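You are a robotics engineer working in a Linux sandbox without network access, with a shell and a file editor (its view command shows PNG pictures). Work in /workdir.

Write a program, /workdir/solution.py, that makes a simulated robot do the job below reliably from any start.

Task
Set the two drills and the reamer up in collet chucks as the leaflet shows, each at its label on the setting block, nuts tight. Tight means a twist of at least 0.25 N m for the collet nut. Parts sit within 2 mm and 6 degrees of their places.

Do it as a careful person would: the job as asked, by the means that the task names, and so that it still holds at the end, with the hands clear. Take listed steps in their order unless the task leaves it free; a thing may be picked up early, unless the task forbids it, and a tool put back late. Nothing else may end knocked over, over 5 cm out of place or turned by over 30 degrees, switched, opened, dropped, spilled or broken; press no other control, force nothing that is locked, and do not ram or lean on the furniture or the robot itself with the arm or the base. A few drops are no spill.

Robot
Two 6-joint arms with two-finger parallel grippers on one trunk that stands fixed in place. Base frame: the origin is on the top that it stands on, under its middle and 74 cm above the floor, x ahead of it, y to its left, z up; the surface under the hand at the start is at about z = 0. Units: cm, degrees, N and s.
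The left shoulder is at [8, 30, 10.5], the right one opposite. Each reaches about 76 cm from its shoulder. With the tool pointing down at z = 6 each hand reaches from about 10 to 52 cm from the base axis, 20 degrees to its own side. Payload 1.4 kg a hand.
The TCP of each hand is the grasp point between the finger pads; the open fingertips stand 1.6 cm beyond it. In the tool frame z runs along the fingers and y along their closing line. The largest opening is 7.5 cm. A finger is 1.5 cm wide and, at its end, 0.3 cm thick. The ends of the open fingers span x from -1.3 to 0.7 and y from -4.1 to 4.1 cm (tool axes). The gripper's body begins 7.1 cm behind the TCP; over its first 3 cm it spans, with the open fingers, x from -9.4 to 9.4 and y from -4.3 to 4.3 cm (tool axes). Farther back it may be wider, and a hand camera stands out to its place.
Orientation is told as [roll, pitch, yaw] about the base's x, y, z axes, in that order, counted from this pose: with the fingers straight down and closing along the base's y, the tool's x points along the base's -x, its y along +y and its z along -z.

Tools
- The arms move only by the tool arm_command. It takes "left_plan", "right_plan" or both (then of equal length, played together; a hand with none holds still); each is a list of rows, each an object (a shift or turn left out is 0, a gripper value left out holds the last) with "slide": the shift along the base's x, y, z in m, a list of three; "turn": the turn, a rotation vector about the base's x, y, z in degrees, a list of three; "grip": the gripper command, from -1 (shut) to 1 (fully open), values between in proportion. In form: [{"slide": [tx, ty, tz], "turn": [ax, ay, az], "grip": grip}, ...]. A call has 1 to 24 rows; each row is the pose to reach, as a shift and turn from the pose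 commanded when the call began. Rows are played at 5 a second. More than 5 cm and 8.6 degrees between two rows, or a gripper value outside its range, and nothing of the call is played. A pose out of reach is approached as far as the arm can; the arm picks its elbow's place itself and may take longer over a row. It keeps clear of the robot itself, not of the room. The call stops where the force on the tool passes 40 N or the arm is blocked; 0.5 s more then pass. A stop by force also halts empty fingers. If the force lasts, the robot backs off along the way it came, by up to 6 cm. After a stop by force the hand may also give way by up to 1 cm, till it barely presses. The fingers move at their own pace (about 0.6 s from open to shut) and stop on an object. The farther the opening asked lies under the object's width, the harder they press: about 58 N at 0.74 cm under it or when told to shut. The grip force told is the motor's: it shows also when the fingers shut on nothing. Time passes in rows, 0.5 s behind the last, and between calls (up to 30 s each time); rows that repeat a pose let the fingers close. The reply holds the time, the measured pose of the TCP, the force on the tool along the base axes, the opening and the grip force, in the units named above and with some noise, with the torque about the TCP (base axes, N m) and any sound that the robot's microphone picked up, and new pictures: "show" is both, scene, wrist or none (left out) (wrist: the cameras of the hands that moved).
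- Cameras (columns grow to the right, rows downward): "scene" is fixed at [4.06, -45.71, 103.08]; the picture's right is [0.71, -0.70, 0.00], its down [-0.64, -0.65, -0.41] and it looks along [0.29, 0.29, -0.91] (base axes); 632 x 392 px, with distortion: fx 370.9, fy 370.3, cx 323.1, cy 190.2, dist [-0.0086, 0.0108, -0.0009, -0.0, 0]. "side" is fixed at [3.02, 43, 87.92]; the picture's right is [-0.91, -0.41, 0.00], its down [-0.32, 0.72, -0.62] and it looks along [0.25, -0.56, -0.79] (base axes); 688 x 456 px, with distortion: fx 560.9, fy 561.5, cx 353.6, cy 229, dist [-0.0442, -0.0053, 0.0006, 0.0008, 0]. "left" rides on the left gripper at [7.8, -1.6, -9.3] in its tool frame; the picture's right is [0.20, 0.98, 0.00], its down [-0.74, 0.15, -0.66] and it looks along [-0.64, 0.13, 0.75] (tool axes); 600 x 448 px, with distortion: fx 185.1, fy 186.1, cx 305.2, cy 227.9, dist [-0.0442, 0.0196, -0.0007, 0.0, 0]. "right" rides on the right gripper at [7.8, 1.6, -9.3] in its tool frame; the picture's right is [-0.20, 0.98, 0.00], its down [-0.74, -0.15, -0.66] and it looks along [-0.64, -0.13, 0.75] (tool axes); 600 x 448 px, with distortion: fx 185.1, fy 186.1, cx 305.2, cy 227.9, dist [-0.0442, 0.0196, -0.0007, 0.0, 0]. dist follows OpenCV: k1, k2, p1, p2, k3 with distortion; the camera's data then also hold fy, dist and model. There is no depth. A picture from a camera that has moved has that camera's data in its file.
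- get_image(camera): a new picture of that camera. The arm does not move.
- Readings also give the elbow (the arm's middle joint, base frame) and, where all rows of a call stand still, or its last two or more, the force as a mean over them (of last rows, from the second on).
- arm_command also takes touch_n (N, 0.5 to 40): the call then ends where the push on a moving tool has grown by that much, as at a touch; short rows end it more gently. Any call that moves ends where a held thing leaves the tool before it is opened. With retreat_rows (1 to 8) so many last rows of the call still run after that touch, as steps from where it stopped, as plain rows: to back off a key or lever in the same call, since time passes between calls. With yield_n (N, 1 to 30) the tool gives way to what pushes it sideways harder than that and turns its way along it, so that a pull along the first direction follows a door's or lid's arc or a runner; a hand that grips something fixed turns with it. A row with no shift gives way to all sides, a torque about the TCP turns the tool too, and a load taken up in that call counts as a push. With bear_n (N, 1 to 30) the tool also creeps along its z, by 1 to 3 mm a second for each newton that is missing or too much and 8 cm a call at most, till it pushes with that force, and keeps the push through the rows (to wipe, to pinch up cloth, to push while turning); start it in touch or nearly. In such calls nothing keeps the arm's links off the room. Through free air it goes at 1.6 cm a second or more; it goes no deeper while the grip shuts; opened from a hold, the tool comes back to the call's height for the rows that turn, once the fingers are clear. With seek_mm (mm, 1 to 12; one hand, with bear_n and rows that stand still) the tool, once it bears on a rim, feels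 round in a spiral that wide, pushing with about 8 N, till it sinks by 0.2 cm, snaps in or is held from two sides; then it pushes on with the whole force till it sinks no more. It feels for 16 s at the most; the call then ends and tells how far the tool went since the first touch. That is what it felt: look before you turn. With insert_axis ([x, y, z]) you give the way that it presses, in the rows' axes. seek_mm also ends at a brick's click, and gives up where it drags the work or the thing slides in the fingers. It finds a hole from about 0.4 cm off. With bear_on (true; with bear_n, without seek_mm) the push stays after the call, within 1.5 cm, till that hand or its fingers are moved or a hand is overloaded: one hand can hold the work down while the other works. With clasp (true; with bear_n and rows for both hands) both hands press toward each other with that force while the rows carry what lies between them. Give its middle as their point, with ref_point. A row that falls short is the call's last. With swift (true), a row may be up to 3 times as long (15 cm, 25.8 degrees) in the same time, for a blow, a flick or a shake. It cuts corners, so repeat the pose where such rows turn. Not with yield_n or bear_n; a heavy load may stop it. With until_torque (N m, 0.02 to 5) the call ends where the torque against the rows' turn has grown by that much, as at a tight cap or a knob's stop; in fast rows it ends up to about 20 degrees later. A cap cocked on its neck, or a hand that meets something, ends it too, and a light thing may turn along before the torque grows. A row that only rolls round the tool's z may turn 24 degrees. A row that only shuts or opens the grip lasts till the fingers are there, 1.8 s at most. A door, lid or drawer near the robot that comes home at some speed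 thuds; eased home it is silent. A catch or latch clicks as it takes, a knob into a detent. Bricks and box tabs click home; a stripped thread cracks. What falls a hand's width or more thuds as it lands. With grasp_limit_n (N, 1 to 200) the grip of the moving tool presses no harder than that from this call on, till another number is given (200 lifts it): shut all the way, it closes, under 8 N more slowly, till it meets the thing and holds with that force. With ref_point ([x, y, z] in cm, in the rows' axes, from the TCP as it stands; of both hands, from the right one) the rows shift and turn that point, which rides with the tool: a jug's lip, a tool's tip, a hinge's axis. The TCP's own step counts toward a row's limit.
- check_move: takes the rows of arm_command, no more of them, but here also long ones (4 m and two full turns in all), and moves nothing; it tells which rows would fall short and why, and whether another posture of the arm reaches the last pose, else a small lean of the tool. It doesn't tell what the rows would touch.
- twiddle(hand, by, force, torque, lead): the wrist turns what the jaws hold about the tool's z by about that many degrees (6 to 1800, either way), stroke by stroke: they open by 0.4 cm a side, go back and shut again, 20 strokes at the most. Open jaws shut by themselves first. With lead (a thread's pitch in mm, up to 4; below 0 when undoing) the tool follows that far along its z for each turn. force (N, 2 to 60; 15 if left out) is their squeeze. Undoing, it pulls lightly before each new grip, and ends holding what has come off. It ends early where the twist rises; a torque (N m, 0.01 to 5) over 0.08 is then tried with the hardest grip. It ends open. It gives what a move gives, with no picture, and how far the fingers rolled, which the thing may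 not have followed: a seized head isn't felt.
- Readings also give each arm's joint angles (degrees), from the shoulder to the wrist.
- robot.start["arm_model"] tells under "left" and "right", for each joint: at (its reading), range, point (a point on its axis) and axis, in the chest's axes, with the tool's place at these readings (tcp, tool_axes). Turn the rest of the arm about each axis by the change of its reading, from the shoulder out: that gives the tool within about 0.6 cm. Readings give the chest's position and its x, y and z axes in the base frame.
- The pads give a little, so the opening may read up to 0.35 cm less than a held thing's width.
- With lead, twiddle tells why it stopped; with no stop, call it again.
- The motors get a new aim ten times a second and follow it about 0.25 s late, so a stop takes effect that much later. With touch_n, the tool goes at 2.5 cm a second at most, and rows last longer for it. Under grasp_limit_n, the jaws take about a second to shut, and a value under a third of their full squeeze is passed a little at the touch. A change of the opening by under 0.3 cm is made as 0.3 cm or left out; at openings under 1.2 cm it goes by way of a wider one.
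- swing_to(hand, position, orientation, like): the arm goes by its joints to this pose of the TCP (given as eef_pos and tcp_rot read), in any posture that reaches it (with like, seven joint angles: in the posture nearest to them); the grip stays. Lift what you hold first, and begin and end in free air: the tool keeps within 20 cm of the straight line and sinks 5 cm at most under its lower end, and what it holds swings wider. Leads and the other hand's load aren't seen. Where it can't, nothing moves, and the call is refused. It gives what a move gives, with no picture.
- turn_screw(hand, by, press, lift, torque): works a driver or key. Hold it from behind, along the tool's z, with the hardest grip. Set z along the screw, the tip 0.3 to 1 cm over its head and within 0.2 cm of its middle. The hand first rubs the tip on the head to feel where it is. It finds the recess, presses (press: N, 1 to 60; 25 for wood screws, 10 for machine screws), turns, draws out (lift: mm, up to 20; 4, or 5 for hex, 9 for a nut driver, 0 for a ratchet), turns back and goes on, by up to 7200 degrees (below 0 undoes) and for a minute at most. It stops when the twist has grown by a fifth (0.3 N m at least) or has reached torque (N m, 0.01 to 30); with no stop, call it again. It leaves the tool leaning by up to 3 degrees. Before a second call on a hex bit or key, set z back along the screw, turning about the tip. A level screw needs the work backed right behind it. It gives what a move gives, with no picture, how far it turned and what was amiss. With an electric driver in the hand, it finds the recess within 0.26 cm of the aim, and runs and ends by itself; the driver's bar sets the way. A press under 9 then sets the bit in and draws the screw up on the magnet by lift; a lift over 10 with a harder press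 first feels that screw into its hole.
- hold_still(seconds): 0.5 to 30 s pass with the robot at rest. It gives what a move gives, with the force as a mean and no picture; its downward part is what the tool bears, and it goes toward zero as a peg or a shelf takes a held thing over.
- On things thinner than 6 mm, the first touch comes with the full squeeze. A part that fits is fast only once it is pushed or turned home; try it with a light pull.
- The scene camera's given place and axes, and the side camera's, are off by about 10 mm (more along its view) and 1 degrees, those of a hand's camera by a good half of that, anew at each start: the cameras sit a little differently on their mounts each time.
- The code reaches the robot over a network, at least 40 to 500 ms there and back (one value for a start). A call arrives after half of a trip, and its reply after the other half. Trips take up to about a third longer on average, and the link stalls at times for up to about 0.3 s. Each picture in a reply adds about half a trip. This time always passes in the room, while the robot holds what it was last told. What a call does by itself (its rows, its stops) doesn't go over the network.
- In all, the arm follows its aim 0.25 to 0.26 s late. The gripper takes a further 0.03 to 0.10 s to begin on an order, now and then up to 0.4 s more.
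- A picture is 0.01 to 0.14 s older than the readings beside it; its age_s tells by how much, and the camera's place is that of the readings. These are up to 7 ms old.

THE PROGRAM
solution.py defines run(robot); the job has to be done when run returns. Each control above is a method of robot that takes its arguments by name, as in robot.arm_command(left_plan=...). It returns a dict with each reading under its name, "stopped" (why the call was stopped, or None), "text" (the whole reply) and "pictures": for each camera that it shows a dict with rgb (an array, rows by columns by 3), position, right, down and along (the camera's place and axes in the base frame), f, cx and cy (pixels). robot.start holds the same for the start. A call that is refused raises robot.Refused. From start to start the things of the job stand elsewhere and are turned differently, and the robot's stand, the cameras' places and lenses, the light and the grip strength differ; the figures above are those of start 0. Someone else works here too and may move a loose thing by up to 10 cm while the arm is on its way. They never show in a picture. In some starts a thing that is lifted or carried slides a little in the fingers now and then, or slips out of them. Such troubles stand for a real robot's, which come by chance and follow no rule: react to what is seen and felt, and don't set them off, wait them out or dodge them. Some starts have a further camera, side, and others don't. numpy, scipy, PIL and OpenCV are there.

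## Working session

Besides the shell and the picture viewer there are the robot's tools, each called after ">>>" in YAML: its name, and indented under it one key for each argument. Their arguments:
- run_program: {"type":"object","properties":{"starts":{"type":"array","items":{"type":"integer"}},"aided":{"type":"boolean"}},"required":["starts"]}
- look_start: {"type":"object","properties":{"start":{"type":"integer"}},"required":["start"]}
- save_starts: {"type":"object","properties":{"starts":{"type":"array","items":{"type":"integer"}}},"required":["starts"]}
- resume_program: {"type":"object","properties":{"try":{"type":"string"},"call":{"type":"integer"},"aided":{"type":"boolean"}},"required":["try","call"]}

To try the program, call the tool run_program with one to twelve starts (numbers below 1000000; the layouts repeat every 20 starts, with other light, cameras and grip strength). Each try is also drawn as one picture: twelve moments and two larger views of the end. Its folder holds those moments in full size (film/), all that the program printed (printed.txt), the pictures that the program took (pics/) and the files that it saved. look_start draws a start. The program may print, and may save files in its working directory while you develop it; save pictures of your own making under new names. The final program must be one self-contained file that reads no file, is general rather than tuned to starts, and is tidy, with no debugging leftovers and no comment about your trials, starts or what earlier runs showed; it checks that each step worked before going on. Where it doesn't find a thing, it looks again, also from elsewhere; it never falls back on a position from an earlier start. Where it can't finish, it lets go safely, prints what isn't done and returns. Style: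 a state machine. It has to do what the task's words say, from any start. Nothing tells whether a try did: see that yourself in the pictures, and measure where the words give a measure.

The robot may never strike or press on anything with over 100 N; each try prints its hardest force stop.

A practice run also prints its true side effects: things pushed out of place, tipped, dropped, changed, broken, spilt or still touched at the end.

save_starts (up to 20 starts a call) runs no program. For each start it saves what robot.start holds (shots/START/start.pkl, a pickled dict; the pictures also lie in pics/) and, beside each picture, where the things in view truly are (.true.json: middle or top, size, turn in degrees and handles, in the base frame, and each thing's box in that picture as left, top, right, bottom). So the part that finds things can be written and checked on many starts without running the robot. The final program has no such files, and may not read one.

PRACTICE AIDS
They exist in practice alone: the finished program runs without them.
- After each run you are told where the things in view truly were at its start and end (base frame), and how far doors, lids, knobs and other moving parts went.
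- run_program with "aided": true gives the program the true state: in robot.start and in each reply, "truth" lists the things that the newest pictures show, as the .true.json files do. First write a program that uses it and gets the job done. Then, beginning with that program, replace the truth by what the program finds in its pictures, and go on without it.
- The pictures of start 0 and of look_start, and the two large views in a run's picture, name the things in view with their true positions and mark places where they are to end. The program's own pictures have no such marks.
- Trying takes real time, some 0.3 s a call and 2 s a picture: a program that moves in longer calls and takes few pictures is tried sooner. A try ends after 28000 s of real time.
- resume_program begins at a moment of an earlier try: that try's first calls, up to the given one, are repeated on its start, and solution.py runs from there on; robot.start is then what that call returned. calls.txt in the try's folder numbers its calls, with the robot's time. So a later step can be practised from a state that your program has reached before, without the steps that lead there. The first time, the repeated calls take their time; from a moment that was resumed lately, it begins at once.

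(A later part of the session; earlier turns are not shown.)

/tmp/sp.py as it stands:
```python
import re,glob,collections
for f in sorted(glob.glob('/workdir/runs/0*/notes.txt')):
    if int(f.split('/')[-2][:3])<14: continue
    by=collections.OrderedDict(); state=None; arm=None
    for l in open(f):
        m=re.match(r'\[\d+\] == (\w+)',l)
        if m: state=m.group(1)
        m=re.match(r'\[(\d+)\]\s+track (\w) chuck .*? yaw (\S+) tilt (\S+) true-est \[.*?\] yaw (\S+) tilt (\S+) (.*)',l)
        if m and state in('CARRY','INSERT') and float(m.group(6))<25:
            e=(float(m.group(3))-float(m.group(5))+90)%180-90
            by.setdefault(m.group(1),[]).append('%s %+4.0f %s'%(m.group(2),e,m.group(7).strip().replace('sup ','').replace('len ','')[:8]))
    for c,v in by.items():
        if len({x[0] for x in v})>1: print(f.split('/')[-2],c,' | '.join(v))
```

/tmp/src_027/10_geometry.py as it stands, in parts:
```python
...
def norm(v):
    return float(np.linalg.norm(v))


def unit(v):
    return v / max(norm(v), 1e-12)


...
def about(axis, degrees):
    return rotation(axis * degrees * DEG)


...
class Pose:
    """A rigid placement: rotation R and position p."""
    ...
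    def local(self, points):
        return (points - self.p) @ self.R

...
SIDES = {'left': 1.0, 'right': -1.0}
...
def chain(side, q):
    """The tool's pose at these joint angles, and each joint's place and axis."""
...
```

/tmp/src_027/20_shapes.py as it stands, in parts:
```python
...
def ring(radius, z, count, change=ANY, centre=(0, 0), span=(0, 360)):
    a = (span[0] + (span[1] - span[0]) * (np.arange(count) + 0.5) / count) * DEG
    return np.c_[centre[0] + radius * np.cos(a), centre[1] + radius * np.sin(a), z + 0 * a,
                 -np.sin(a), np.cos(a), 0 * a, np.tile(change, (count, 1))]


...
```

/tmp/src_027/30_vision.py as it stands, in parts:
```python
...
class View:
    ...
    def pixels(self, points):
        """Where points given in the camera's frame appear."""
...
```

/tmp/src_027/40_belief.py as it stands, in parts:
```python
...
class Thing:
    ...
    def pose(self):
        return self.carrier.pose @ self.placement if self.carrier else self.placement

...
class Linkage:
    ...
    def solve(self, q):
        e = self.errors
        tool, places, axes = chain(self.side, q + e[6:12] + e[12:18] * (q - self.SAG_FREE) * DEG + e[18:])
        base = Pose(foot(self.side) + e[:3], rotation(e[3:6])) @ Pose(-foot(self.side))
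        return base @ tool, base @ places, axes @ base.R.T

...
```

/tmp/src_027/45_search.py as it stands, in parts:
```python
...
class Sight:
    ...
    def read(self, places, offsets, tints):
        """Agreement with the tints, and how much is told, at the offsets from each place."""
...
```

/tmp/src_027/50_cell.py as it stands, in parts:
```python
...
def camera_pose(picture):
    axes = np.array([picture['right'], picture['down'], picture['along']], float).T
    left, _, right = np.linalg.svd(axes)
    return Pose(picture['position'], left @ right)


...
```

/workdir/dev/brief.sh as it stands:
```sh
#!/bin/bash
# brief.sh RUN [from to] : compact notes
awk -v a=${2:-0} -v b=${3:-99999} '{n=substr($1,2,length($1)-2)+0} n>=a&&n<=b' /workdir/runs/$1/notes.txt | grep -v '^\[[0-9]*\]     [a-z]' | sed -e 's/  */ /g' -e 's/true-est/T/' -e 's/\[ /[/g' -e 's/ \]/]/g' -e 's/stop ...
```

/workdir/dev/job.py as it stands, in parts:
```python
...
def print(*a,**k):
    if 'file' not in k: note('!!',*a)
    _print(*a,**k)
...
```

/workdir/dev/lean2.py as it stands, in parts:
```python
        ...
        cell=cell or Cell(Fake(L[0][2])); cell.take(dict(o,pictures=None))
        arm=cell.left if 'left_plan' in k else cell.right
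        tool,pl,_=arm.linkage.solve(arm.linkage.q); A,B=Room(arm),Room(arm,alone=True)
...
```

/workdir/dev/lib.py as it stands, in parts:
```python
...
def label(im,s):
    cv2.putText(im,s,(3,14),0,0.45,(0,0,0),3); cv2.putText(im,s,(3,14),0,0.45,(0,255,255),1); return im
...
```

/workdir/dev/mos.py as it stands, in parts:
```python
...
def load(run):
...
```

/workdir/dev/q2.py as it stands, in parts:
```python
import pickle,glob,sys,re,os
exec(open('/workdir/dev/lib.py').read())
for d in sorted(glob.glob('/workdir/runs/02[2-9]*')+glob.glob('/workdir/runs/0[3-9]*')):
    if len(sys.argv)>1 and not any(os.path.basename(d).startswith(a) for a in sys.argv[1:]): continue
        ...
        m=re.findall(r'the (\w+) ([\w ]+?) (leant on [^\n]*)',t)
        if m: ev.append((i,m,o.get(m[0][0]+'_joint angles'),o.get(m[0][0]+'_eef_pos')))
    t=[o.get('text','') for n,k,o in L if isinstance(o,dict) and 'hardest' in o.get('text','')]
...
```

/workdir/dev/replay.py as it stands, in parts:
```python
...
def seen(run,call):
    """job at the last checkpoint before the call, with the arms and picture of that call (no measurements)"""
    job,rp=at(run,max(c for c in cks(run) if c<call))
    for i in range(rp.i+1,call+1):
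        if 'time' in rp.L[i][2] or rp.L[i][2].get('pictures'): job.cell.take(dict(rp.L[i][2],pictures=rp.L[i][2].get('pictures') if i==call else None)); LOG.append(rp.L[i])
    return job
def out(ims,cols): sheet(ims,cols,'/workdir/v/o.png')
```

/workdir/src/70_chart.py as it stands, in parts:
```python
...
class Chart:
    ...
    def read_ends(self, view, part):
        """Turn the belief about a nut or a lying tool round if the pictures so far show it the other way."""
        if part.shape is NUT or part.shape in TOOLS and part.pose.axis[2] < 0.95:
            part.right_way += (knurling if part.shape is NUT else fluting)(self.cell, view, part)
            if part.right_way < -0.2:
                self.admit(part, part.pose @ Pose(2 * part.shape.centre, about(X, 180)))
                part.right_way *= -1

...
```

```bash
cd /workdir && cat > dev/q4.py <<'EOF'
import pickle,glob,sys,re,os
exec(open('/workdir/dev/lib.py').read())
std=('time','left_','right_','chest','hardest','right joints allow','left joints allow','pictures','scene','side','truth')
from collections import Counter
C=Counter()
for d in sorted(glob.glob('/workdir/runs/02[2-9]*')+glob.glob('/workdir/runs/0[3-9]*')):
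    if len(sys.argv)>1 and not any(os.path.basename(d).startswith(a) for a in sys.argv[1:]): continue
    try: L=load(os.path.basename(d))
    except Exception as e: print(d,e); continue
    for i,(n,k,o) in enumerate(L):
        t=o.get('text','') if isinstance(o,dict) else ''
        for l in t.split('\n'):
            if l and not l.startswith(std):
                key=re.sub(r'-?[\d.]+','#',l)[:150]; C[key]+=1
                if 'meet' in l or 'itself' in l or 'short' in l:
                    a='left' if 'left_plan' in k else 'right'
                    print(os.path.basename(d),i,a,np.delete(o[a+'_joint angles'],2).round().tolist(),l[:200])
for k,v in C.most_common(40): print(v,k)
EOF
python3 dev/q4.py | cut -c1-260 | tail -90
```

```text
025_start149 411 left [83.0, 41.0, 66.0, -13.0, 144.0, 4.0] left hand out of reach, approached as far as the arm can: row 1 (row 1: the arm would meet the other arm; short by 0.6 cm and 0.0 degrees)
025_start149 412 left [83.0, 41.0, 66.0, -13.0, 144.0, 4.0] left hand out of reach, approached as far as the arm can: row 1 (row 1: the arm would meet the other arm; short by 0.5 cm and 0.0 degrees)
025_start149 413 left [83.0, 41.0, 66.0, -13.0, 144.0, 4.0] left hand out of reach, approached as far as the arm can: row 1 (row 1: the arm would meet the other arm; short by 0.5 cm and 0.0 degrees)
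025_start149 414 left [83.0, 41.0, 66.0, -13.0, 144.0, 4.0] left hand out of reach, approached as far as the arm can: row 1 (row 1: the arm would meet the other arm; short by 0.5 cm and 0.0 degrees)
025_start149 415 left [83.0, 41.0, 66.0, -13.0, 144.0, 4.0] left hand out of reach, approached as far as the arm can: row 1 (row 1: the arm would meet the other arm; short by 0.5 cm and 0.0 degrees)
025_start149 416 left [83.0, 41.0, 66.0, -13.0, 144.0, 4.0] left hand out of reach, approached as far as the arm can: row 1 (row 1: the arm would meet the other arm; short by 4.5 cm and 3.0 degrees)
025_start149 417 left [83.0, 41.0, 66.0, -13.0, 144.0, 4.0] left hand out of reach, approached as far as the arm can: row 1 (row 1: the arm would meet the other arm; short by 1.0 cm and 0.0 degrees)
025_start149 418 left [83.0, 41.0, 66.0, -13.0, 144.0, 4.0] left hand out of reach, approached as far as the arm can: row 1 (row 1: the arm would meet the other arm; short by 0.6 cm and 0.0 degrees)
025_start149 419 left [83.0, 41.0, 66.0, -13.0, 144.0, 4.0] left hand out of reach, approached as far as the arm can: row 1 (row 1: the arm would meet the other arm; short by 0.5 cm and 0.0 degrees)
025_start149 420 left [83.0, 41.0, 66.0, -13.0, 144.0, 4.0] left hand out of reach, approached as far as the arm can: row 1 (row 1: the arm would meet the other arm; short by 0.5 cm and 0.0 degrees)
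025_start149 421 left [83.0, 41.0, 66.0, -13.0, 144.0, 4.0] left hand out of reach, approached as far as the arm can: row 1 (row 1: the arm would meet the other arm; short by 0.5 cm and 0.0 degrees)
025_start149 422 left [83.0, 41.0, 66.0, -13.0, 144.0, 4.0] left hand out of reach, approached as far as the arm can: row 1 (row 1: the arm would meet the other arm; short by 0.6 cm and 0.0 degrees)
025_start149 423 left [83.0, 41.0, 66.0, -13.0, 144.0, 4.0] left hand out of reach, approached as far as the arm can: row 1 (row 1: the arm would meet the other arm; short by 4.5 cm and 3.0 degrees)
025_start149 424 left [84.0, 43.0, 79.0, -35.0, 143.0, 4.0] left hand out of reach, approached as far as the arm can: row 2 (row 2: the arm would meet the robot's body; short by 0.0 cm and 0.0 degrees)
025_start149 426 left [84.0, 44.0, 69.0, -17.0, 144.0, 2.0] left hand out of reach, approached as far as the arm can: row 4 (row 4: the arm would meet the other arm; short by 0.3 cm and 1.0 degrees)
025_start149 427 left [84.0, 44.0, 69.0, -16.0, 144.0, 2.0] left hand out of reach, approached as far as the arm can: row 1 (row 1: the arm would meet the other arm; short by 0.4 cm and 1.0 degrees)
025_start149 428 left [84.0, 44.0, 69.0, -16.0, 144.0, 2.0] left hand out of reach, approached as far as the arm can: row 1 (row 1: the arm would meet the other arm; short by 0.4 cm and 1.0 degrees)
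025_start149 429 left [84.0, 44.0, 69.0, -16.0, 144.0, 2.0] left hand out of reach, approached as far as the arm can: row 1 (row 1: the arm would meet the other arm; short by 0.4 cm and 1.0 degrees)
025_start149 430 left [84.0, 44.0, 69.0, -16.0, 144.0, 2.0] left hand out of reach, approached as far as the arm can: row 1 (row 1: the arm would meet the other arm; short by 0.4 cm and 1.0 degrees)
025_start149 433 left [84.0, 46.0, 68.0, -18.0, 144.0, 3.0] left hand out of reach, approached as far as the arm can: row 1 (row 1: the arm would meet the other arm; short by 1.0 cm and 0.0 degrees)
025_start149 434 left [84.0, 46.0, 68.0, -18.0, 144.0, 3.0] left hand out of reach, approached as far as the arm can: row 1 (row 1: the arm would meet the other arm; short by 2.4 cm and 2.0 degrees)
025_start150 12 right [84.0, 30.0, 60.0, 63.0, 99.0, 23.0] right hand out of reach, approached as far as the arm can: row 6 (row 6: the arm would meet the other arm; short by 1.2 cm and 8.0 degrees)
025_start150 361 right [78.0, 51.0, 50.0, 56.0, 77.0, -23.0] right hand out of reach, approached as far as the arm can: row 2 (row 2: the arm would meet the other arm; short by 0.4 cm and 0.0 degrees)
025_start150 362 right [78.0, 51.0, 50.0, 56.0, 77.0, -23.0] right hand out of reach, approached as far as the arm can: row 1 (row 1: the arm would meet the other arm; short by 0.5 cm and 0.0 degrees)
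025_start150 363 right [78.0, 51.0, 50.0, 56.0, 77.0, -23.0] right hand out of reach, approached as far as the arm can: row 1 (row 1: the arm would meet the other arm; short by 0.5 cm and 0.0 degrees)
025_start150 367 right [84.0, 33.0, 77.0, 37.0, 102.0, 22.0] right hand out of reach, approached as far as the arm can: row 1 (row 1: the arm would meet the robot's body; short by 1.4 cm and 0.0 degrees)
025_start150 368 right [84.0, 33.0, 77.0, 37.0, 102.0, 22.0] right hand out of reach, approached as far as the arm can: row 1 (row 1: the arm would meet the robot's body; short by 0.5 cm and 0.0 degrees)
025_start150 369 right [84.0, 33.0, 77.0, 37.0, 102.0, 22.0] right hand out of reach, approached as far as the arm can: row 1 (row 1: the arm would meet the robot's body; short by 0.6 cm and 0.0 degrees)
025_start150 370 right [84.0, 33.0, 77.0, 37.0, 102.0, 22.0] right hand out of reach, approached as far as the arm can: row 1 (row 1: the arm would meet the robot's body; short by 0.6 cm and 0.0 degrees)
025_start150 552 left [97.0, 25.0, 63.0, 49.0, 98.0, 13.0] left hand out of reach, approached as far as the arm can: row 21 (row 21: the arm would meet the other arm; short by 1.8 cm and 1.0 degrees)
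025_start150 553 left [97.0, 25.0, 63.0, 49.0, 98.0, 13.0] left hand out of reach, approached as far as the arm can: row 1 (row 1: the arm would meet the other arm; short by 3.8 cm and 2.0 degrees)
025_start150 554 left [97.0, 25.0, 63.0, 49.0, 98.0, 13.0] left hand out of reach, approached as far as the arm can: row 1 (row 1: the arm would meet the other arm; short by 3.1 cm and 2.0 degrees)
025_start150 555 left [97.0, 25.0, 63.0, 49.0, 98.0, 13.0] left hand out of reach, approached as far as the arm can: row 1 (row 1: the arm would meet the other arm; short by 3.4 cm and 2.0 degrees)
025_start150 558 left [103.0, 18.0, 63.0, 54.0, 104.0, 17.0] left hand out of reach, approached as far as the arm can: row 3 (row 3: the arm would meet the robot's body; short by 1.3 cm and 0.0 degrees)
025_start150 709 left [99.0, 24.0, 57.0, 54.0, 102.0, 15.0] left hand out of reach, approached as far as the arm can: row 21 (row 21: the arm would meet the other arm; short by 0.3 cm and 0.0 degrees)
025_start150 795 left [89.0, 19.0, 82.0, 33.0, 109.0, 22.0] left hand out of reach, approached as far as the arm can: row 1 (row 1: the arm would meet the other arm; short by 0.9 cm and 1.0 degrees)
025_start150 807 right [84.0, 29.0, 58.0, 63.0, 92.0, 7.0] right hand out of reach, approached as far as the arm can: row 11 (row 11: the arm would meet the other arm; short by 1.1 cm and 1.0 degrees)
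026_start160 144 left [65.0, 13.0, 97.0, 25.0, 113.0, 20.0] left hand out of reach, approached as far as the arm can: row 10 (row 10: the arm would meet the other arm; short by 0.0 cm and 8.0 degrees)
027_start183 282 right [82.0, 5.0, 120.0, 36.0, 85.0, -6.0] right hand out of reach, approached as far as the arm can: row 5 (row 5: the arm would meet the robot's body; short by 0.7 cm and 0.0 degrees)
027_start183 283 right [82.0, 5.0, 120.0, 36.0, 85.0, -6.0] right hand out of reach, approached as far as the arm can: row 1 (row 1: the arm would meet the robot's body; short by 0.4 cm and 0.0 degrees)
027_start183 284 right [82.0, 5.0, 120.0, 36.0, 85.0, -6.0] right hand out of reach, approached as far as the arm can: row 1 (row 1: the arm would meet the robot's body; short by 0.3 cm and 0.0 degrees)
027_start185 93 right [61.0, -6.0, 116.0, 73.0, 142.0, 92.0] right hand out of reach, approached as far as the arm can: row 9 (row 9: the arm would meet the other arm; short by 0.1 cm and 4.0 degrees)
027_start185 95 right [61.0, -7.0, 117.0, 72.0, 142.0, 91.0] right hand out of reach, approached as far as the arm can: row 2 (row 2: the arm would meet the other arm; short by 0.6 cm and 2.0 degrees)
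027_start185 97 right [61.0, -7.0, 117.0, 72.0, 142.0, 91.0] right hand out of reach, approached as far as the arm can: row 1 (row 1: the arm would meet the other arm; short by 0.7 cm and 1.0 degrees)
027_start185 103 right [61.0, -6.0, 115.0, 73.0, 142.0, 92.0] right hand out of reach, approached as far as the arm can: row 9 (row 9: the arm would meet the other arm; short by 0.1 cm and 7.0 degrees)
027_start193 49 left [49.0, -13.0, 123.0, 12.0, 69.0, -14.0] left hand out of reach, approached as far as the arm can: row 24 (row 24: the arm would meet the other arm; short by 2.0 cm and 0.0 degrees)
027_start193 50 left [49.0, -13.0, 123.0, 12.0, 69.0, -14.0] left hand out of reach, approached as far as the arm can: row 1 (row 1: the arm would meet the other arm; short by 3.5 cm and 0.0 degrees)
027_start193 52 right [63.0, -12.0, 133.0, 54.0, 140.0, -94.0] right hand out of reach, approached as far as the arm can: row 1 (row 1: the arm would meet the other arm; short by 0.5 cm and 6.0 degrees)
027_start193 53 right [63.0, -12.0, 133.0, 54.0, 140.0, -94.0] right hand out of reach, approached as far as the arm can: row 1 (row 1: the arm would meet the other arm; short by 0.4 cm and 3.0 degrees)
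027_start193 54 right [63.0, -12.0, 133.0, 54.0, 140.0, -94.0] right hand out of reach, approached as far as the arm can: row 1 (row 1: the arm would meet the other arm; short by 0.5 cm and 3.0 degrees)
027_start193 55 right [63.0, -12.0, 133.0, 54.0, 140.0, -94.0] right hand out of reach, approached as far as the arm can: row 1 (row 1: the arm would meet the other arm; short by 0.5 cm and 4.0 degrees)
027_start193 56 right [63.0, -12.0, 133.0, 54.0, 140.0, -94.0] right hand out of reach, approached as far as the arm can: row 1 (row 1: the arm would meet the other arm; short by 0.4 cm and 4.0 degrees)
027_start193 57 right [63.0, -12.0, 133.0, 54.0, 140.0, -94.0] right hand out of reach, approached as far as the arm can: row 1 (row 1: the arm would meet the other arm; short by 1.1 cm and 7.0 degrees)
027_start193 58 right [63.0, -12.0, 133.0, 54.0, 140.0, -94.0] right hand out of reach, approached as far as the arm can: row 1 (row 1: the arm would meet the other arm; short by 0.9 cm and 0.0 degrees)
027_start193 59 left [49.0, -13.0, 123.0, 12.0, 69.0, -14.0] left hand out of reach, approached as far as the arm can: row 1 (row 1: the arm would meet the other arm; short by 2.0 cm and 0.0 degrees)
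027_start193 61 right [63.0, -12.0, 133.0, 54.0, 140.0, -94.0] right hand out of reach, approached as far as the arm can: row 1 (row 1: the arm would meet the other arm; short by 0.3 cm and 4.0 degrees)
027_start193 62 right [63.0, -12.0, 133.0, 54.0, 140.0, -94.0] right hand out of reach, approached as far as the arm can: row 1 (row 1: the arm would meet the other arm; short by 0.4 cm and 4.0 degrees)
027_start193 63 right [63.0, -12.0, 133.0, 54.0, 140.0, -94.0] right hand out of reach, approached as far as the arm can: row 1 (row 1: the arm would meet the other arm; short by 0.5 cm and 4.0 degrees)
027_start193 64 right [63.0, -12.0, 133.0, 54.0, 140.0, -94.0] right hand out of reach, approached as far as the arm can: row 1 (row 1: the arm would meet the other arm; short by 0.5 cm and 4.0 degrees)
027_start193 65 right [63.0, -12.0, 133.0, 54.0, 140.0, -94.0] right hand out of reach, approached as far as the arm can: row 1 (row 1: the arm would meet the other arm; short by 0.5 cm and 4.0 degrees)
027_start193 66 right [63.0, -12.0, 133.0, 54.0, 140.0, -94.0] right hand out of reach, approached as far as the arm can: row 1 (row 1: the arm would meet the other arm; short by 1.1 cm and 8.0 degrees)
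027_start193 67 right [63.0, -12.0, 133.0, 54.0, 140.0, -94.0] right hand out of reach, approached as far as the arm can: row 1 (row 1: the arm would meet the other arm; short by 1.0 cm and 0.0 degrees)
027_start193 68 left [49.0, -13.0, 123.0, 12.0, 69.0, -14.0] left hand out of reach, approached as far as the arm can: row 1 (row 1: the arm would meet the other arm; short by 1.9 cm and 0.0 degrees)
027_start193 70 right [63.0, -12.0, 133.0, 54.0, 140.0, -94.0] right hand out of reach, approached as far as the arm can: row 1 (row 1: the arm would meet the other arm; short by 0.2 cm and 4.0 degrees)
027_start193 71 right [63.0, -12.0, 133.0, 54.0, 140.0, -94.0] right hand out of reach, approached as far as the arm can: row 1 (row 1: the arm would meet the other arm; short by 0.4 cm and 4.0 degrees)
027_start193 72 right [63.0, -12.0, 133.0, 54.0, 140.0, -94.0] right hand out of reach, approached as far as the arm can: row 1 (row 1: the arm would meet the other arm; short by 0.5 cm and 4.0 degrees)
027_start193 73 right [63.0, -12.0, 133.0, 54.0, 140.0, -94.0] right hand out of reach, approached as far as the arm can: row 1 (row 1: the arm would meet the other arm; short by 0.5 cm and 4.0 degrees)
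027_start193 74 right [63.0, -12.0, 133.0, 54.0, 140.0, -94.0] right hand out of reach, approached as far as the arm can: row 1 (row 1: the arm would meet the other arm; short by 0.5 cm and 4.0 degrees)
027_start193 75 right [63.0, -12.0, 133.0, 54.0, 140.0, -94.0] right hand out of reach, approached as far as the arm can: row 1 (row 1: the arm would meet the other arm; short by 1.1 cm and 8.0 degrees)
027_start193 76 right [66.0, 2.0, 137.0, 46.0, 146.0, -83.0] right hand out of reach, approached as far as the arm can: row 2 (row 2: the arm would meet the robot's body; short by 0.0 cm and 0.0 degrees)
027_start193 77 right [65.0, -2.0, 134.0, 52.0, 140.0, -84.0] right hand out of reach, approached as far as the arm can: row 3 (row 3: the arm would meet the other arm; short by 0.4 cm and 0.0 degrees)
1404 taken
225 stopped in row # (right hand): the force on the tool changed by as much as was asked; the commanded pose now lies on the row's line, as far along as t
107 left hand out of reach, approached as far as the arm can: row # (row #: the arm would meet the other arm; short by # cm and # degrees)
69 stopped in row # (right hand): the torque grew by the amount asked; the commanded pose is now the measured one
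68 stopped in row # (left hand): the force on the tool changed by as much as was asked; the commanded pose now lies on the row's line, as far along as th
44 right hand out of reach, approached as far as the arm can: row # (row #: the arm would meet the other arm; short by # cm and # degrees)
37 the right forearm leant on something, up to # N
14 stopped in row # (right hand): the held thing left the tool; the commanded pose is now the measured one
12 right hand out of reach, approached as far as the arm can: row # (row #: the arm would meet the robot's body; short by # cm and # degrees)
12 heard: thud
6 the left forearm leant on something, up to # N
6 the right tool went since the first touch: [#, #, #]
5 the right upper arm leant on something, up to # N
5 right hand out of reach, approached as far as the arm can: row # (row #: the arm can't take that pose from this posture; short by # cm and # degrees)
2 stopped in row # (left hand): the torque grew by the amount asked; the commanded pose is now the measured one
2 left hand out of reach, approached as far as the arm can: row # (row #: the arm would meet the robot's body; short by # cm and # degrees)
1 left hand out of reach, approached as far as the arm can: row #, # (row #: the arm would meet the robot's body; short by # cm and # degrees)
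1 the left tool went since the first touch: [#, #, #]
1 stopped in row # (left hand): the held thing left the tool; the commanded pose is now the measured one
```

```bash
cd /workdir && sed -n 1,60p dev/lib.py; cat dev/rec.py | head -80; ls runs/027_start193/pics | head -5; ls runs/027_start193/film; python3 - <<'EOF'
import pickle
for n in range(20):
    s=pickle.load(open(f'/workdir/shots/{n}/start.pkl','rb')); print(n,list(s['pictures']),end='; ')
EOF
```

```text
# loads src/*.py into this namespace + debug helpers
import os; os.environ['OPENBLAS_NUM_THREADS']='1'
import glob as _g, sys, pickle, time
for _f in sorted(_g.glob('/workdir/src/*.py')):
    exec(compile(open(_f).read(), _f, 'exec'))
sys.path.insert(0,'/workdir/dev')
from mos import load, sheet
np.set_printoptions(precision=2, suppress=True, linewidth=200)
class Fake:
    def __init__(self, start): self.start = start
def overlay(cell, view, things, k=2, crop=None, pad=25):
    im = np.clip(view.image*1.25,0,255).astype(np.uint8)[:, :, ::-1]
    allu=[]
    pts=[]
    for t in things:
        P = view.camera.pose.inverse @ t.pose
        e = t.shape.outline(P.local(np.zeros(3)))
        e = e[view.frames(P @ e[:, :3])]
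        if not len(e): continue
        h = cell.hidden(view.camera, t.pose @ e[:, :3], [t])
        for s in getattr(t.shape,'solids',[]): h |= s.hides(P.local(np.zeros(3)), e[:, :3], -0.07)
        u = view.pixels(P @ e[~h, :3]); pts.append(u)
        u2 = view.pixels(P @ (e[~h, :3]+0.01*e[~h,3:6])); 
        if crop is t: allu.append(view.pixels(P @ e[:, :3]))
    x0=y0=0
    if allu:
        a=np.vstack(allu); c=(a.min(0)+a.max(0))/2; r=(a.max(0)-a.min(0)).max()/2+pad
        x0,y0=(c-r).astype(int); n=int(2*r)
        im=cv2.copyMakeBorder(im,400,400,400,400,0)[y0+400:y0+400+n,x0+400:x0+400+n]
        k=k/n
    im = cv2.resize(im, None, fx=k, fy=k, interpolation=cv2.INTER_CUBIC)
    for u in pts:
        for x, y in u: cv2.circle(im, (int(((x-x0+.5)*k-.5)*8), int(((y-y0+.5)*k-.5)*8)), 9, (0,255,0), -1, cv2.LINE_AA, 3)
    return im
def label(im,s):
    cv2.putText(im,s,(3,14),0,0.45,(0,0,0),3); cv2.putText(im,s,(3,14),0,0.45,(0,255,255),1); return im
SHAPES={'collet chuck':CHUCK,'collet nut':NUT,'large collet':COLLETS[0],'small collet':COLLETS[1],'medium collet':COLLETS[2],'spot drill':TOOLS[0],'twist drill':TOOLS[1],'reamer':TOOLS[2],'chuck stand':CHUCK_STAND,'drill stand':TOOL_STAND,'leaflet':LEAFLET}
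def truth_of(log):
    T={}
    for n,k,o in log:
        for t in o.get('truth',[]): T[(t['name'],tuple(t['centre']))]=t
    return list(T.values())
def true_pose(t):
    s=SHAPES[t['name']]
    return Pose(np.array(t['centre'])-Z*(s.height/2 if s is not NUT else 1.3), about(Z,t['yaw']))
import pickle, traceback, os, glob, time
LOG=[]; BASE=[0]
_out=open('notes.txt','w')
np.set_printoptions(precision=2, suppress=True, linewidth=250)
def callno(): return len(LOG)-1+BASE[0]
def note(*a):
    print('[%d]'%callno(),*[round(float(x),2) if isinstance(x,(float,np.floating)) else x for x in a],file=_out,flush=True)
def _strip(o):
    o=dict(o)
    if o.get('pictures'): o['pictures']={c:{k:v for k,v in p.items() if k!='rgb'} for c,p in o['pictures'].items()}
    return o
class Rec:
    def __init__(self, robot):
        self._r = robot; LOG.append(('start', {}, _strip(robot.start))); self.start = robot.start; self.Refused = robot.Refused
    def __getattr__(self, name):
        f = getattr(self._r, name)
        def call(**kw):
            try: out = f(**kw)
            except self.Refused as e:
                LOG.append((name,kw,{'refused':str(e)})); note('REFUSED',e); raise
            LOG.append((name, kw, _strip(out)))
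            if out.get('stopped'): note('   stopped:',out['stopped'][:90])
            if 'heard' in out.get('text',''): note('   ',[l for l in out['text'].split('\n') if 'heard' in l])
            return out
        return call
def _consts():
    c={}
    for n,v in list(globals().items()):
        if n.isupper() and isinstance(v,(Shape,Kind)): c[n]=v
        if n.isupper() and isinstance(v,list) and v and isinstance(v[0],(Shape,Kind)): c.update({n+str(i):x for i,x in enumerate(v)})
    for n,v in list(c.items()):
        for i,h in enumerate(getattr(v,'holds',())): c[n+'.hold%d'%i]=h
    c.update({n:v for n,v in globals().items() if isinstance(v,type) and v.__module__==Pose.__module__})
    c.update({'State.'+s.name:s for s in State})
    return c
def checkpoint(obj):
    ids={id(v):n for n,v in _consts().items()}
    class P(pickle.Pickler):
        def persistent_id(s,o):
            if isinstance(o,Rec): return 'robot'
            return ids.get(id(o))
    os.makedirs('ck',exist_ok=True)
    with open('ck/%d.pkl'%callno(),'wb') as f: P(f).dump(obj)
_vinit=View.__init__; _LOGS={}; _SRC=[None]
def _vnew(s,camera,picture,posture):
    _vinit(s,camera,picture,posture); s._at=(None,callno(),camera.name,View.BENCH/(View.BENCH if camera.bench is None else camera.bench))
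def _vload(s,name):
    if name not in('image','blurs') or '_at' not in vars(s): raise AttributeError(name)
    run,call,cam,scale=s._at
    if run not in _LOGS:
        import sys; sys.path.insert(0,'/workdir/dev'); import mos; _LOGS[run]=mos.load(run)
    s.image=(_LOGS[run][call][2]['pictures'][cam]['rgb']*scale).astype(np.float32); s.blurs={0:s.image}
    return vars(s)[name]
def _vset(s,state):
    vars(s).update(state); s._at=(s._at[0] or _SRC[0],*s._at[1:])
View.__init__=_vnew; View.__getattr__=_vload; View.__setstate__=_vset
View.__getstate__=lambda s:{k:v for k,v in vars(s).items() if k not in('image','blurs')}
def restore(r,run,call):
    _SRC[0]=run
    c=_consts(); c['robot']=r; c['view']=None; BASE[0]=call
    class U(pickle.Unpickler):
        def persistent_load(s,n): return c[n]
    job=U(open(glob.glob('/workdir/runs/%s/ck/%d.pkl'%(run,call))[0],'rb')).load()
    for p in job.chart.parts: vars(p).setdefault('right_way',vars(p).get('flutes',0.0))
    if not hasattr(job.chart,'overviews'): job.chart.overviews=[]
    vars(job.scout).setdefault('change',None)
    return job
def save_log():
    pickle.dump([('skip',{},{})]*BASE[0]+LOG, open('log.pkl', 'wb'))
def last(): return [o for n,k,o in LOG[-4:] if 'time' in o and 'right_width' in o][-1]
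def st(arm,tag=''):
    o=last(); note(tag,'p',arm.pose.p,'w',arm.width,'F',arm.force,'T',arm.torque)
def truth(name,near):
    T=next((o['truth'] for n,k,o in LOG[::-1] if o.get('truth')),[])
    ts=[t for t in T if t['name']==name]
    if ts:
        t=min(ts,key=lambda t:norm(near-t['centre'])); return 'true-est %s yaw %s tilt %s'%(np.array(t['centre'])-near,t['yaw'],t['tilt'])
    return ''
def desc(part):
    return '%s %s yaw %.1f tilt %.1f %s'%(part.name,part.centre,bearing(part.pose.R[:,0]),angle(part.pose.axis,Z),truth('collet '+part.name if part.name in('chuck','nut') else part.name,part.centre))
000_left.json
000_left.png
000_right.json
000_right.png
000_scene.json
00_0s.png
01_43s.png
02_77s.png
03_110s.png
04_178s.png
05_233s.png
06_331s.png
07_417s.png
08_579s.png
09_795s.png
10_885s.png
11_999s.png
0 ['scene', 'right', 'left', 'side']; 1 ['scene', 'right', 'left', 'side']; 2 ['scene', 'right', 'left', 'side']; 3 ['scene', 'right', 'left', 'side']; 4 ['scene', 'right', 'left', 'side']; 5 ['scene', 'right', 'left', 'side']; 6 ['scene', 'right', 'left', 'side']; 7 ['scene', 'right', 'left', 'side']; 8 ['scene', 'right', 'left', 'side']; 9 ['scene', 'right', 'left', 'side']; 10 ['scene', 'right', 'left', 'side']; 11 ['scene', 'right', 'left', 'side']; 12 ['scene', 'right', 'left', 'side']; 13 ['scene', 'right', 'left', 'side']; 14 ['scene', 'right', 'left', 'side']; 15 ['scene', 'right', 'left', 'side']; 16 ['scene', 'right', 'left', 'side']; 17 ['scene', 'right', 'left', 'side']; 18 ['scene', 'right', 'left', 'side']; 19 ['scene', 'right', 'left', 'side']; 
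```

```bash
cd /workdir && cat > dev/q5.py <<'EOF'
exec(open('/workdir/dev/replay.py').read())
exec(open('/workdir/dev/job.py').read())
_out=open('/dev/null','w')
def frame4(arm):
    q=arm.linkage.q; tool,pl,ax=arm.linkage.solve(q)
    R4=about(Z,-arm.side*q[0])@about(Y,q[1]+q[2]+q[3]-180)
    return Pose(pl[4],R4),pl,tool
cands=[]
for run in ('027_start185','027_start193','027_start180','027_start183'):
    L=load(run)
    for i,(n,k,o) in enumerate(L):
        for cam in (o.get('pictures') or {}):
            if cam in('left','right') and i>8:
                other='left' if cam=='right' else 'right'
                j=i
                while other+'_joint angles' not in L[j][2]: j-=1
                q=np.delete(L[j][2][other+'_joint angles'],2); side=SIDES[other]
                tool,pl,_=chain(side,q); R4=about(Z,-side*q[0])@about(Y,q[1]+q[2]+q[3]-180)
                C=camera_pose(o['pictures'][cam]); p=C.local(pl[4])
                if p[2]>8 and abs(p[0]/p[2])<1.0 and abs(p[1]/p[2])<0.75 and norm(p)<40:
                    cands.append((run,i,cam,norm(p),unit((C.p-pl[4])@R4)))
print(len(cands))
sel=[]
for want in (Y,-Y,X,-Z,unit(X+Y),unit(X-Y)):
    c=max(cands,key=lambda c:c[4]@want-c[3]/200); sel.append(c); print(c)
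ims=[]
for run,i,cam,d,w in sel:
    job=seen(run,i); arm=getattr(job.cell,cam).other; v=job.cell.views[cam]
    F,pl,tool=frame4(arm)
    im=(np.clip(v.image,0,255)/255)**0.55*255; im=im.astype(np.uint8)[:,:,::-1].copy()
    c=v.pixels(v.camera.pose.local(F.p[None]))[0]; r=int(185/d*17); k=500/(2*r)
    x0,y0=(c-r).astype(int); im=cv2.copyMakeBorder(im,400,400,400,400,0)[y0+400:y0+400+2*r,x0+400:x0+400+2*r]
    im=cv2.resize(im,(500,500),interpolation=cv2.INTER_CUBIC)
    def dots(P,col,rad=1):
        for x,y in v.pixels(v.camera.pose.local(P)): cv2.circle(im,(int((x-x0+.5)*k),int((y-y0+.5)*k)),rad,col,-1)
    for ax,col in zip((X,Y,Z),((0,0,255),(0,255,0),(255,0,0))): dots(F@np.outer(np.arange(0,11,2),ax),col,2)
    for x in (4,9): dots(F@(ring(3.0,0,24)[:,[2,0,1]]+X*x),(0,255,255))
    dots(np.linspace(pl[2],pl[3],12),(255,0,255),2)
    ims.append(label(im,'%s %d %s'%(run[-3:],i,np.round(w,1))))
out(ims,3)
EOF
python3 dev/q5.py
```

```text
116
('027_start183', 36, 'left', 32.44316521899799, array([-0.39,  0.91,  0.13]))
('027_start180', 114, 'right', 28.79875342475009, array([-0.23, -0.87, -0.44]))
('027_start193', 92, 'left', 30.116923574228093, array([ 0.79, -0.55, -0.26]))
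('027_start180', 116, 'left', 30.025387267242838, array([ 0.22,  0.21, -0.95]))
('027_start185', 231, 'left', 27.173229880763316, array([-0.08,  0.81, -0.58]))
('027_start193', 80, 'left', 29.210836050958353, array([ 0.78, -0.62, -0.12]))
```

View /workdir/v/o.png

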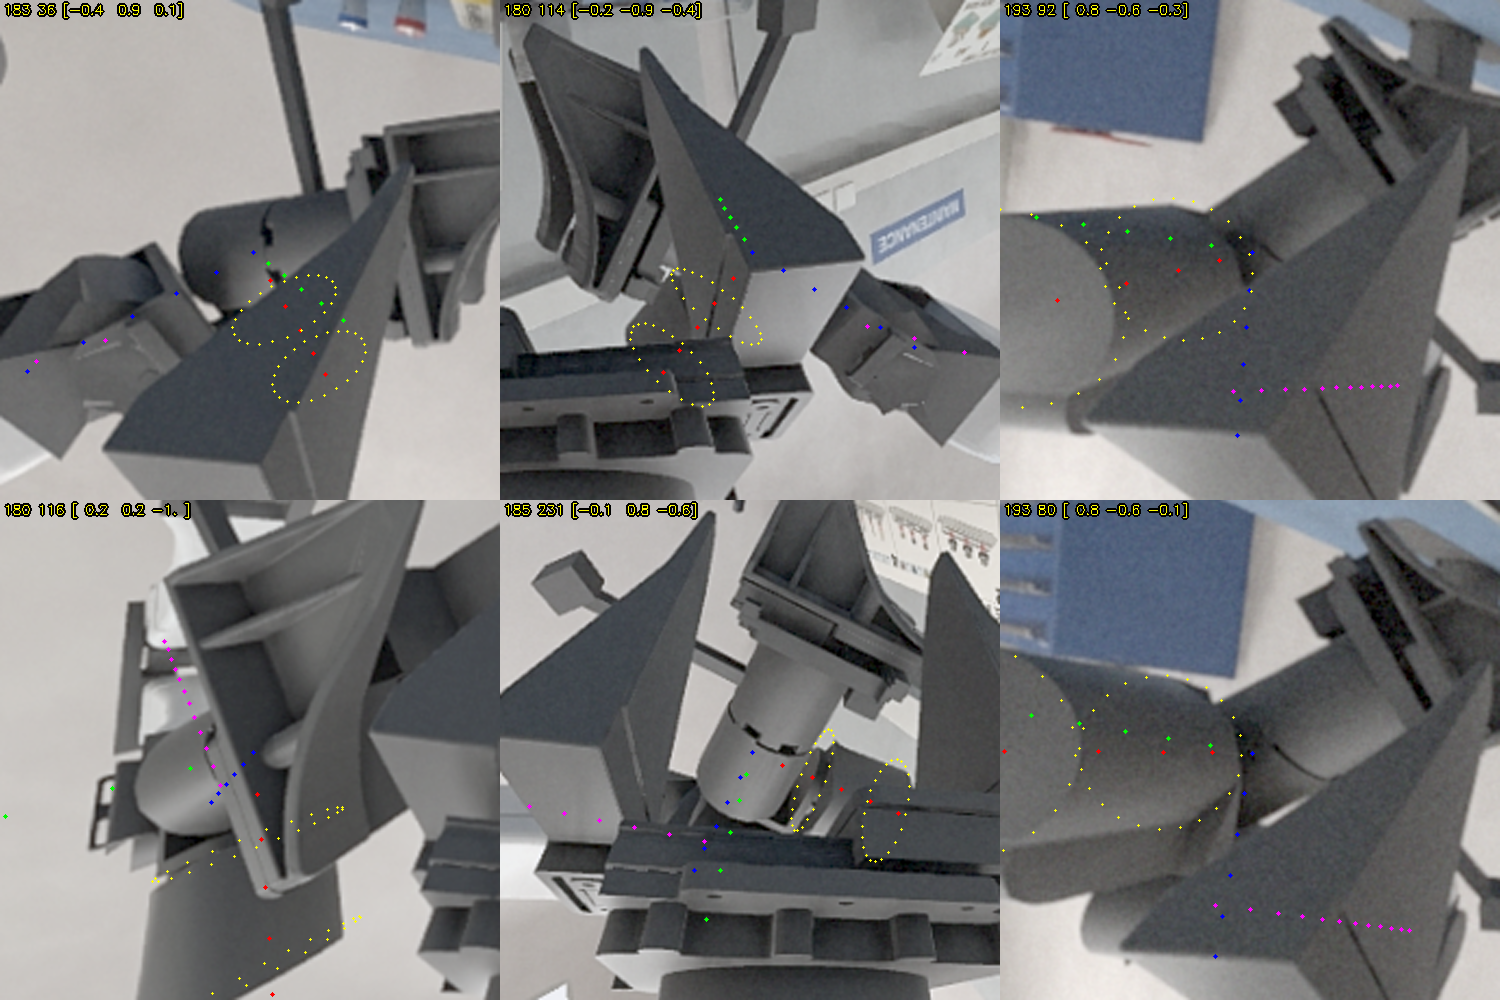

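```bash
cd /workdir && W=170 dev/brief.sh 027_start185 66 88;  W=170 dev/brief.sh 027_start185 110 135; python3 - <<'EOF'
import glob,os
print(sorted(int(os.path.basename(f)[:-4]) for f in glob.glob('/workdir/runs/027_start185/ck/*.pkl')))
EOF
cat dev/sp.py
```

```text
[70] watch [-8.1 22.8 9.21]
[72] track r chuck [26.79 -14.42 10.77] yaw 89.9 tilt 2.2 T [-0.69 0.42 0.03] yaw -91.0 tilt 3 sup 0.50 len 360 off 3.4
[72] track l chuck [26.56 -14.55 10.89] yaw 95.6 tilt 3.0 T [-0.46 0.55 -0.09] yaw -91.0 tilt 3 sup 0.78 len 164 off 1.9
[72] == INSERT t=233
[74] track r chuck [26.59 -14.64 10.15] yaw 14.3 tilt 2.8 T [-0.59 0.44 -0.05] yaw -97.0 tilt 1 sup 0.52 len 353 off 2.0
[74] track l chuck [26.31 -14.6 10.24] yaw 14.4 tilt 1.8 T [-0.31 0.4 -0.14] yaw -97.0 tilt 1 sup 0.60 len 184 off 1.0
[76] track r chuck [26.31 -15.07 9.41] yaw 54.0 tilt 3.5 T [-0.51 0.27 -0.01] yaw -24.0 tilt 2 sup 0.55 len 349 off 2.1
[76] track l chuck [26.2 -15.18 9.48] yaw 56.1 tilt 2.6 T [-0.4 0.38 -0.08] yaw -24.0 tilt 2 sup 0.65 len 178 off 1.1
[78] track r chuck [27.1 -15.06 9.62] yaw 68.1 tilt 8.0 T [-0.4 0.66 0.08] yaw 10.0 tilt 1 sup 0.56 len 384 off 1.7
[78] track l chuck [26.96 -14.56 9.9] yaw 68.1 tilt 1.9 T [-0.26 0.16 -0.2] yaw 10.0 tilt 1 sup 0.68 len 200 off 1.2
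[78] !! insert: the right arm cannot reach along its way
[78] == RECOVER t=246
[78] == CARRY t=246
[78] !other seat None True
[84] watch [-7.43 20.29 7.07]
[86] track r chuck [26.37 -15. 10.34] yaw -20.7 tilt 1.2 T [-0.67 0.3 -0.04] yaw -73.0 tilt 2 sup 0.52 len 343 off 2.2
[86] track l chuck [26.16 -15.04 10.44] yaw -19.8 tilt 2.1 T [-0.46 0.34 -0.14] yaw -73.0 tilt 2 sup 0.59 len 184 off 1.4
[86] == INSERT t=269
[88] track r chuck [26.52 -14.79 9.98] yaw -96.5 tilt 2.5 T [-0.62 0.29 0.02] yaw -69.0 tilt 0 sup 0.55 len 352 off 1.1
[88] track l chuck [26.29 -14.85 10.07] yaw -94.8 tilt 1.4 T [-0.39 0.35 -0.07] yaw -69.0 tilt 0 sup 0.54 len 177 off 1.6
[110] track r chuck [26.4 -15.14 9.24] yaw -16.7 tilt 1.5 T [-0.4 0.54 -0.14] yaw -41.0 tilt 4 NOFIT
[110] track r chuck [26.68 -14.78 9.16] yaw 11.9 tilt 3.3 T [-0.68 0.18 -0.06] yaw -41.0 tilt 4 sup 0.49 len 343 off 4.1
[110] track l chuck [26.4 -15.08 9.2] yaw 12.1 tilt 2.7 T [-0.4 0.48 -0.1] yaw -41.0 tilt 4 sup 0.61 len 149 off 1.1
[110] load [0.07 3.11 2.74] F [1.22 -1.09 -2.58] w 3.17
[111] play p [26.18 -14.65 11.9] w 3.17 F [0.5 -0.1 -3.3] T [-0.03 -0.03 0.]
[112] load [0.11 2.55 1.69] 0.65 F [0.5 -0.1 -3.3] w 3.17
[113] stopped: row 8 (right hand): the force on the tool changed by as much as was asked; the 
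[113] play p [26.24 -14.91 9.33] w 3.17 F [0.1 -0.3 0.1] T [-0.03 -0.09 -0.03]
[114] load [0.04 0.05 0.18] 3.15 F [0.1 -0.3 0.1] w 3.17
[114] == RELEASE t=325
[115] grip p [26.26 -14.9 9.4] w 5.26 F [-0.1 -0.22 -0.15] T [0. -0.04 0.01]
[116] track r chuck [26.44 -14.89 6.02] yaw -15.7 tilt 0.4 T [-0.44 0.39 -0.02] yaw -69.0 tilt 1 sup 0.51 len 343 off 3.2
[118] track l chuck [26.36 -14.91 6.03] yaw -66.0 tilt 4.1 T [-0.36 0.41 -0.03] yaw -69.0 tilt 1 sup 0.58 len 255 off 1.5
[118] == CHOOSE t=334
[118] plan right chuck [26.34 -14.83 6.09] yaw -66.1 tilt 0.0 T [-0.34 0.33 -0.09] yaw -69.0 tilt 1 -> 0 pitch 15 tilt 15
[118] == APPROACH t=334
[121] track r chuck [26.37 -14.91 6.07] yaw -67.5 tilt 1.3 T [-0.37 0.41 -0.07] yaw -69.0 tilt 1 sup 0.57 len 373 off 2.9
[121] resemblance chuck 0.5
[121] == GRASP t=345
[122] track r chuck [26.39 -14.9 6.05] yaw -67.6 tilt 1.4 T [-0.39 0.4 -0.05] yaw -69.0 tilt 1 sup 0.59 len 397 off 1.8
[122] resemblance chuck 0.59
[123] play p [26.27 -15.06 9.64] w 5.26 F [-0.12 0.32 0.65] T [-0.01 0.05 0.]
[124] grip p [26.2 -15.04 9.58] w 3.17 F [0.48 0.13 1.48] T [0.05 0.15 -0.01]
[125] track r chuck [26.29 -15.06 10.54] yaw -69.4 tilt 1.2 T [-0.59 0.26 0.16] yaw -69.0 tilt 1 sup 0.58 len 386 off 3.7
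[125] == CARRY t=352
[126] track r chuck [26.59 -14.84 10.84] yaw -90.3 tilt 0.2 T [-0.59 0.34 0.16] yaw -90.0 tilt 1 sup 0.57 len 388 off 1.4
[126] == INSERT t=355
[128] load [0.08 4.39 0.59] F [1.02 0.42 -3.97] w 3.17
[129] stopped: row 14 (right hand): the force on the tool changed by as much as was asked; the
[129] play p [26.14 -14.81 9.18] w 3.17 F [-0.6 -0.9 -5.9] T [0. -0.06 -0.03]
[129] load [0.53 0.09 1.38] 3.91 F [-0.6 -0.9 -5.9] w 3.17
[129] == RELEASE t=361
[130] grip p [26.09 -14.79 9.24] w 5.26 F [0.06 -0.19 -1.87] T [0. -0.05 -0.01]
[131] track r chuck [26.47 -14.85 5.29] yaw -90.5 tilt 0.7 T [-0.47 0.35 0.01] yaw -90.0 tilt 0 sup 0.60 len 347 off 2.0
[131] == CHOOSE t=364
[131] plan right medium collet [16.85 -33.05 1.75] yaw 0.0 tilt 0.0 T [-0.45 0.05 0.05] yaw -31.0 tilt 0 -> 2 pitch -35 tilt 35
[131] == APPROACH t=364
[133] track r medium collet [16.64 -33.29 1.75] yaw 0.0 tilt 0.0 T [-0.24 0.29 0.05] yaw -31.0 tilt 0 sup 0.37 len 242 off 0.7
[133] resemblance medium collet 0.65
[133] == GRASP t=371
[134] track r medium collet [16.64 -33.28 1.74] yaw 0.0 tilt 0.0 T [-0.24 0.28 0.06] yaw -31.0 tilt 0 sup 0.34 len 275 off 0.8
[134] resemblance medium collet 0.71
[135] play p [16.5 -33.68 3.76] w 4.56 F [-0.32 -0.3 0.19] T [-0.01 0.03 -0.01]
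[0, 9, 13, 14, 15, 19, 20, 25, 27, 29, 30, 34, 35, 39, 41, 45, 49, 50, 51, 53, 55, 59, 65, 72, 78, 86, 114, 118, 121, 125, 126, 129, 131, 133, 137, 138, 141, 143, 144, 148, 149, 152, 154, 155, 159, 160, 163, 165, 166, 170, 175, 183, 187, 190, 194, 199, 207, 211, 214, 218, 223, 231, 235, 239, 243, 244, 247, 249, 280, 282, 287, 288, 291, 293, 328, 330, 334, 335, 338, 340, 370]
# spin ratings of held chucks, per view
exec(open('/workdir/dev/replay.py').read())
exec(open('/workdir/dev/job.py').read())
import re
_out=open('/dev/null','w'); D=[]
def probe(s,views):
    part=s.move.part
    if part.shape is not CHUCK or not s.move.droops: raise Stop()
    T=next(o['truth'] for n,k,o in LOG[::-1] if o.get('truth'))
    t=min([t for t in T if t['name']=='collet chuck'],key=lambda t:norm(part.centre-t['centre']))
    if t['tilt']>25 or norm(part.centre-t['centre'])>3: raise Stop()
    pivots=[Pose().turned(about(part.placement.R[1],d),Z*part.hold.height) for d in range(-30,31,10)]
    pivot=min(pivots,key=lambda p:abs(angle((part.pose@p).axis,Z)-t['tilt']))
    rows=[]; now=(bearing(part.pose.R[:,0])-t['yaw']+90)%180-90
    for spin in part.spins:
        with s.cell.kalman.supposing():
            s.cell.kalman.loosen(part.slot,s.slide(*SLIDING)); part.change(pivot@spin); row=[]
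            for v in views:
                fit,accept=s.cell.align(v,part)
                if fit and fit.support>0.3: accept()
                row+= [merit(fit),fit.length if fit else 0,fit.support if fit else 0]
            e=(bearing(part.pose.R[:,0])-t['yaw']+90)%180-90
        rows.append([e]+row+[0,0,0]*(2-len(views)))
    D.append((RUN,callno(),now,np.array(rows))); R=np.array(rows); R=R[np.argsort(R[:,0])]
    _print(RUN,callno(),'%+.0f'%now,' '.join('%+.0f:%.0f/%.0f'%(r[0],100*r[1],100*r[4]) for r in R),flush=True)
    raise Stop()
Job.see_load=probe
for RUN in sys.argv[2:]:
    notes=open('/workdir/runs/%s/notes.txt'%RUN).read(); have=cks(RUN)
    for c in sorted({int(c) for c in re.findall(r'\[(\d+)\] == CARRY',notes)}):
        try:
            job,rp=at(RUN,c)
            if job.state is State.CARRY and job.move.part.shape is CHUCK and job.move.droops: _J[0]=job; job.carry()
        except (Stop,Setback,KeyError,AttributeError) as e:
            if str(e): _print(RUN,c,repr(e))
pickle.dump(D,open(sys.argv[1],'wb'))
```

```bash
cd /workdir && W=170 dev/brief.sh 027_start185 50 70; RAW=1 K=370 C=4 N=12 python3 dev/strip.py 027_start185:55:5 2>&1 | tail -3
```

```text
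[50] watch None
[50] track r chuck [37.79 -13.76 4.35] yaw -0.4 tilt 90.3 T [-0.39 0.46 0.25] yaw -180.0 tilt 89 sup 0.52 len 477 off 1.5
[50] == INSERT t=174
[51] stopped: row 9 (right hand): the force on the tool changed by as much as was asked; the 
[51] play p [37.85 -14.21 1.95] w 4.87 F [-0.79 0.78 2.28] T [0.05 0.06 -0.01]
[51] == RELEASE t=177
[52] grip p [37.83 -14.17 1.95] w 6.67 F [-0.15 -0.31 0.19] T [-0.02 0.02 0.01]
[53] track r chuck [37.94 -13.88 1.94] yaw 0.3 tilt 91.2 T [-0.44 0.38 0.16] yaw -179.0 tilt 90 sup 0.51 len 460 off 1.3
[53] resemblance chuck 0.47
[53] == CHOOSE t=180
[53] plan right chuck [37.94 -13.88 1.94] yaw 0.3 tilt 91.2 T [-0.44 0.38 0.16] yaw -179.0 tilt 90 -> 0 pitch 53 tilt 38
[53] == APPROACH t=180
[55] track r chuck [37.87 -13.92 1.95] yaw -0.2 tilt 91.1 T [-0.37 0.42 0.15] yaw -179.0 tilt 90 sup 0.47 len 398 off 2.0
[55] resemblance chuck 0.37
[55] == GRASP t=190
[56] track r chuck [37.79 -13.85 2.03] yaw -0.1 tilt 90.8 T [-0.29 0.35 0.07] yaw -179.0 tilt 90 sup 0.47 len 431 off 1.8
[56] resemblance chuck 0.4
[57] play p [37.82 -17.24 2.29] w 5.28 F [-0.25 0.01 0.69] T [-0.01 -0.01 0.]
[58] grip p [37.78 -17.18 2.26] w 3.17 F [-0.22 -0.91 1.09] T [-0.01 0.03 0.]
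[59] track r chuck [37.81 -14.31 3.57] yaw -0.5 tilt 88.2 T [-0.31 0.41 -0.07] yaw -179.0 tilt 87 NOFIT
[59] track r chuck [37.81 -14.31 3.57] yaw -0.5 tilt 88.2 T [-0.31 0.41 -0.07] yaw -179.0 tilt 87 NOFIT
[59] track r chuck [37.75 -14.33 3.58] yaw -0.7 tilt 87.9 T [-0.25 0.43 -0.08] yaw -179.0 tilt 87 sup 0.42 len 348 off 1.8
[59] == CARRY t=197
[63] watch [-7.27 20.4 7.8]
[65] track r chuck [26.17 -15.12 10.15] yaw 95.5 tilt 2.6 T [-0.57 0.32 -0.05] yaw -77.0 tilt 2 sup 0.55 len 342 off 2.3
[65] track l chuck [25.98 -15.32 10.3] yaw 103.4 tilt 3.7 T [-0.38 0.52 -0.2] yaw -77.0 tilt 2 sup 0.64 len 166 off 3.3
[65] == CARRY t=215
[70] watch [-8.1 22.8 9.21]
insert: the right arm cannot reach along its way
```

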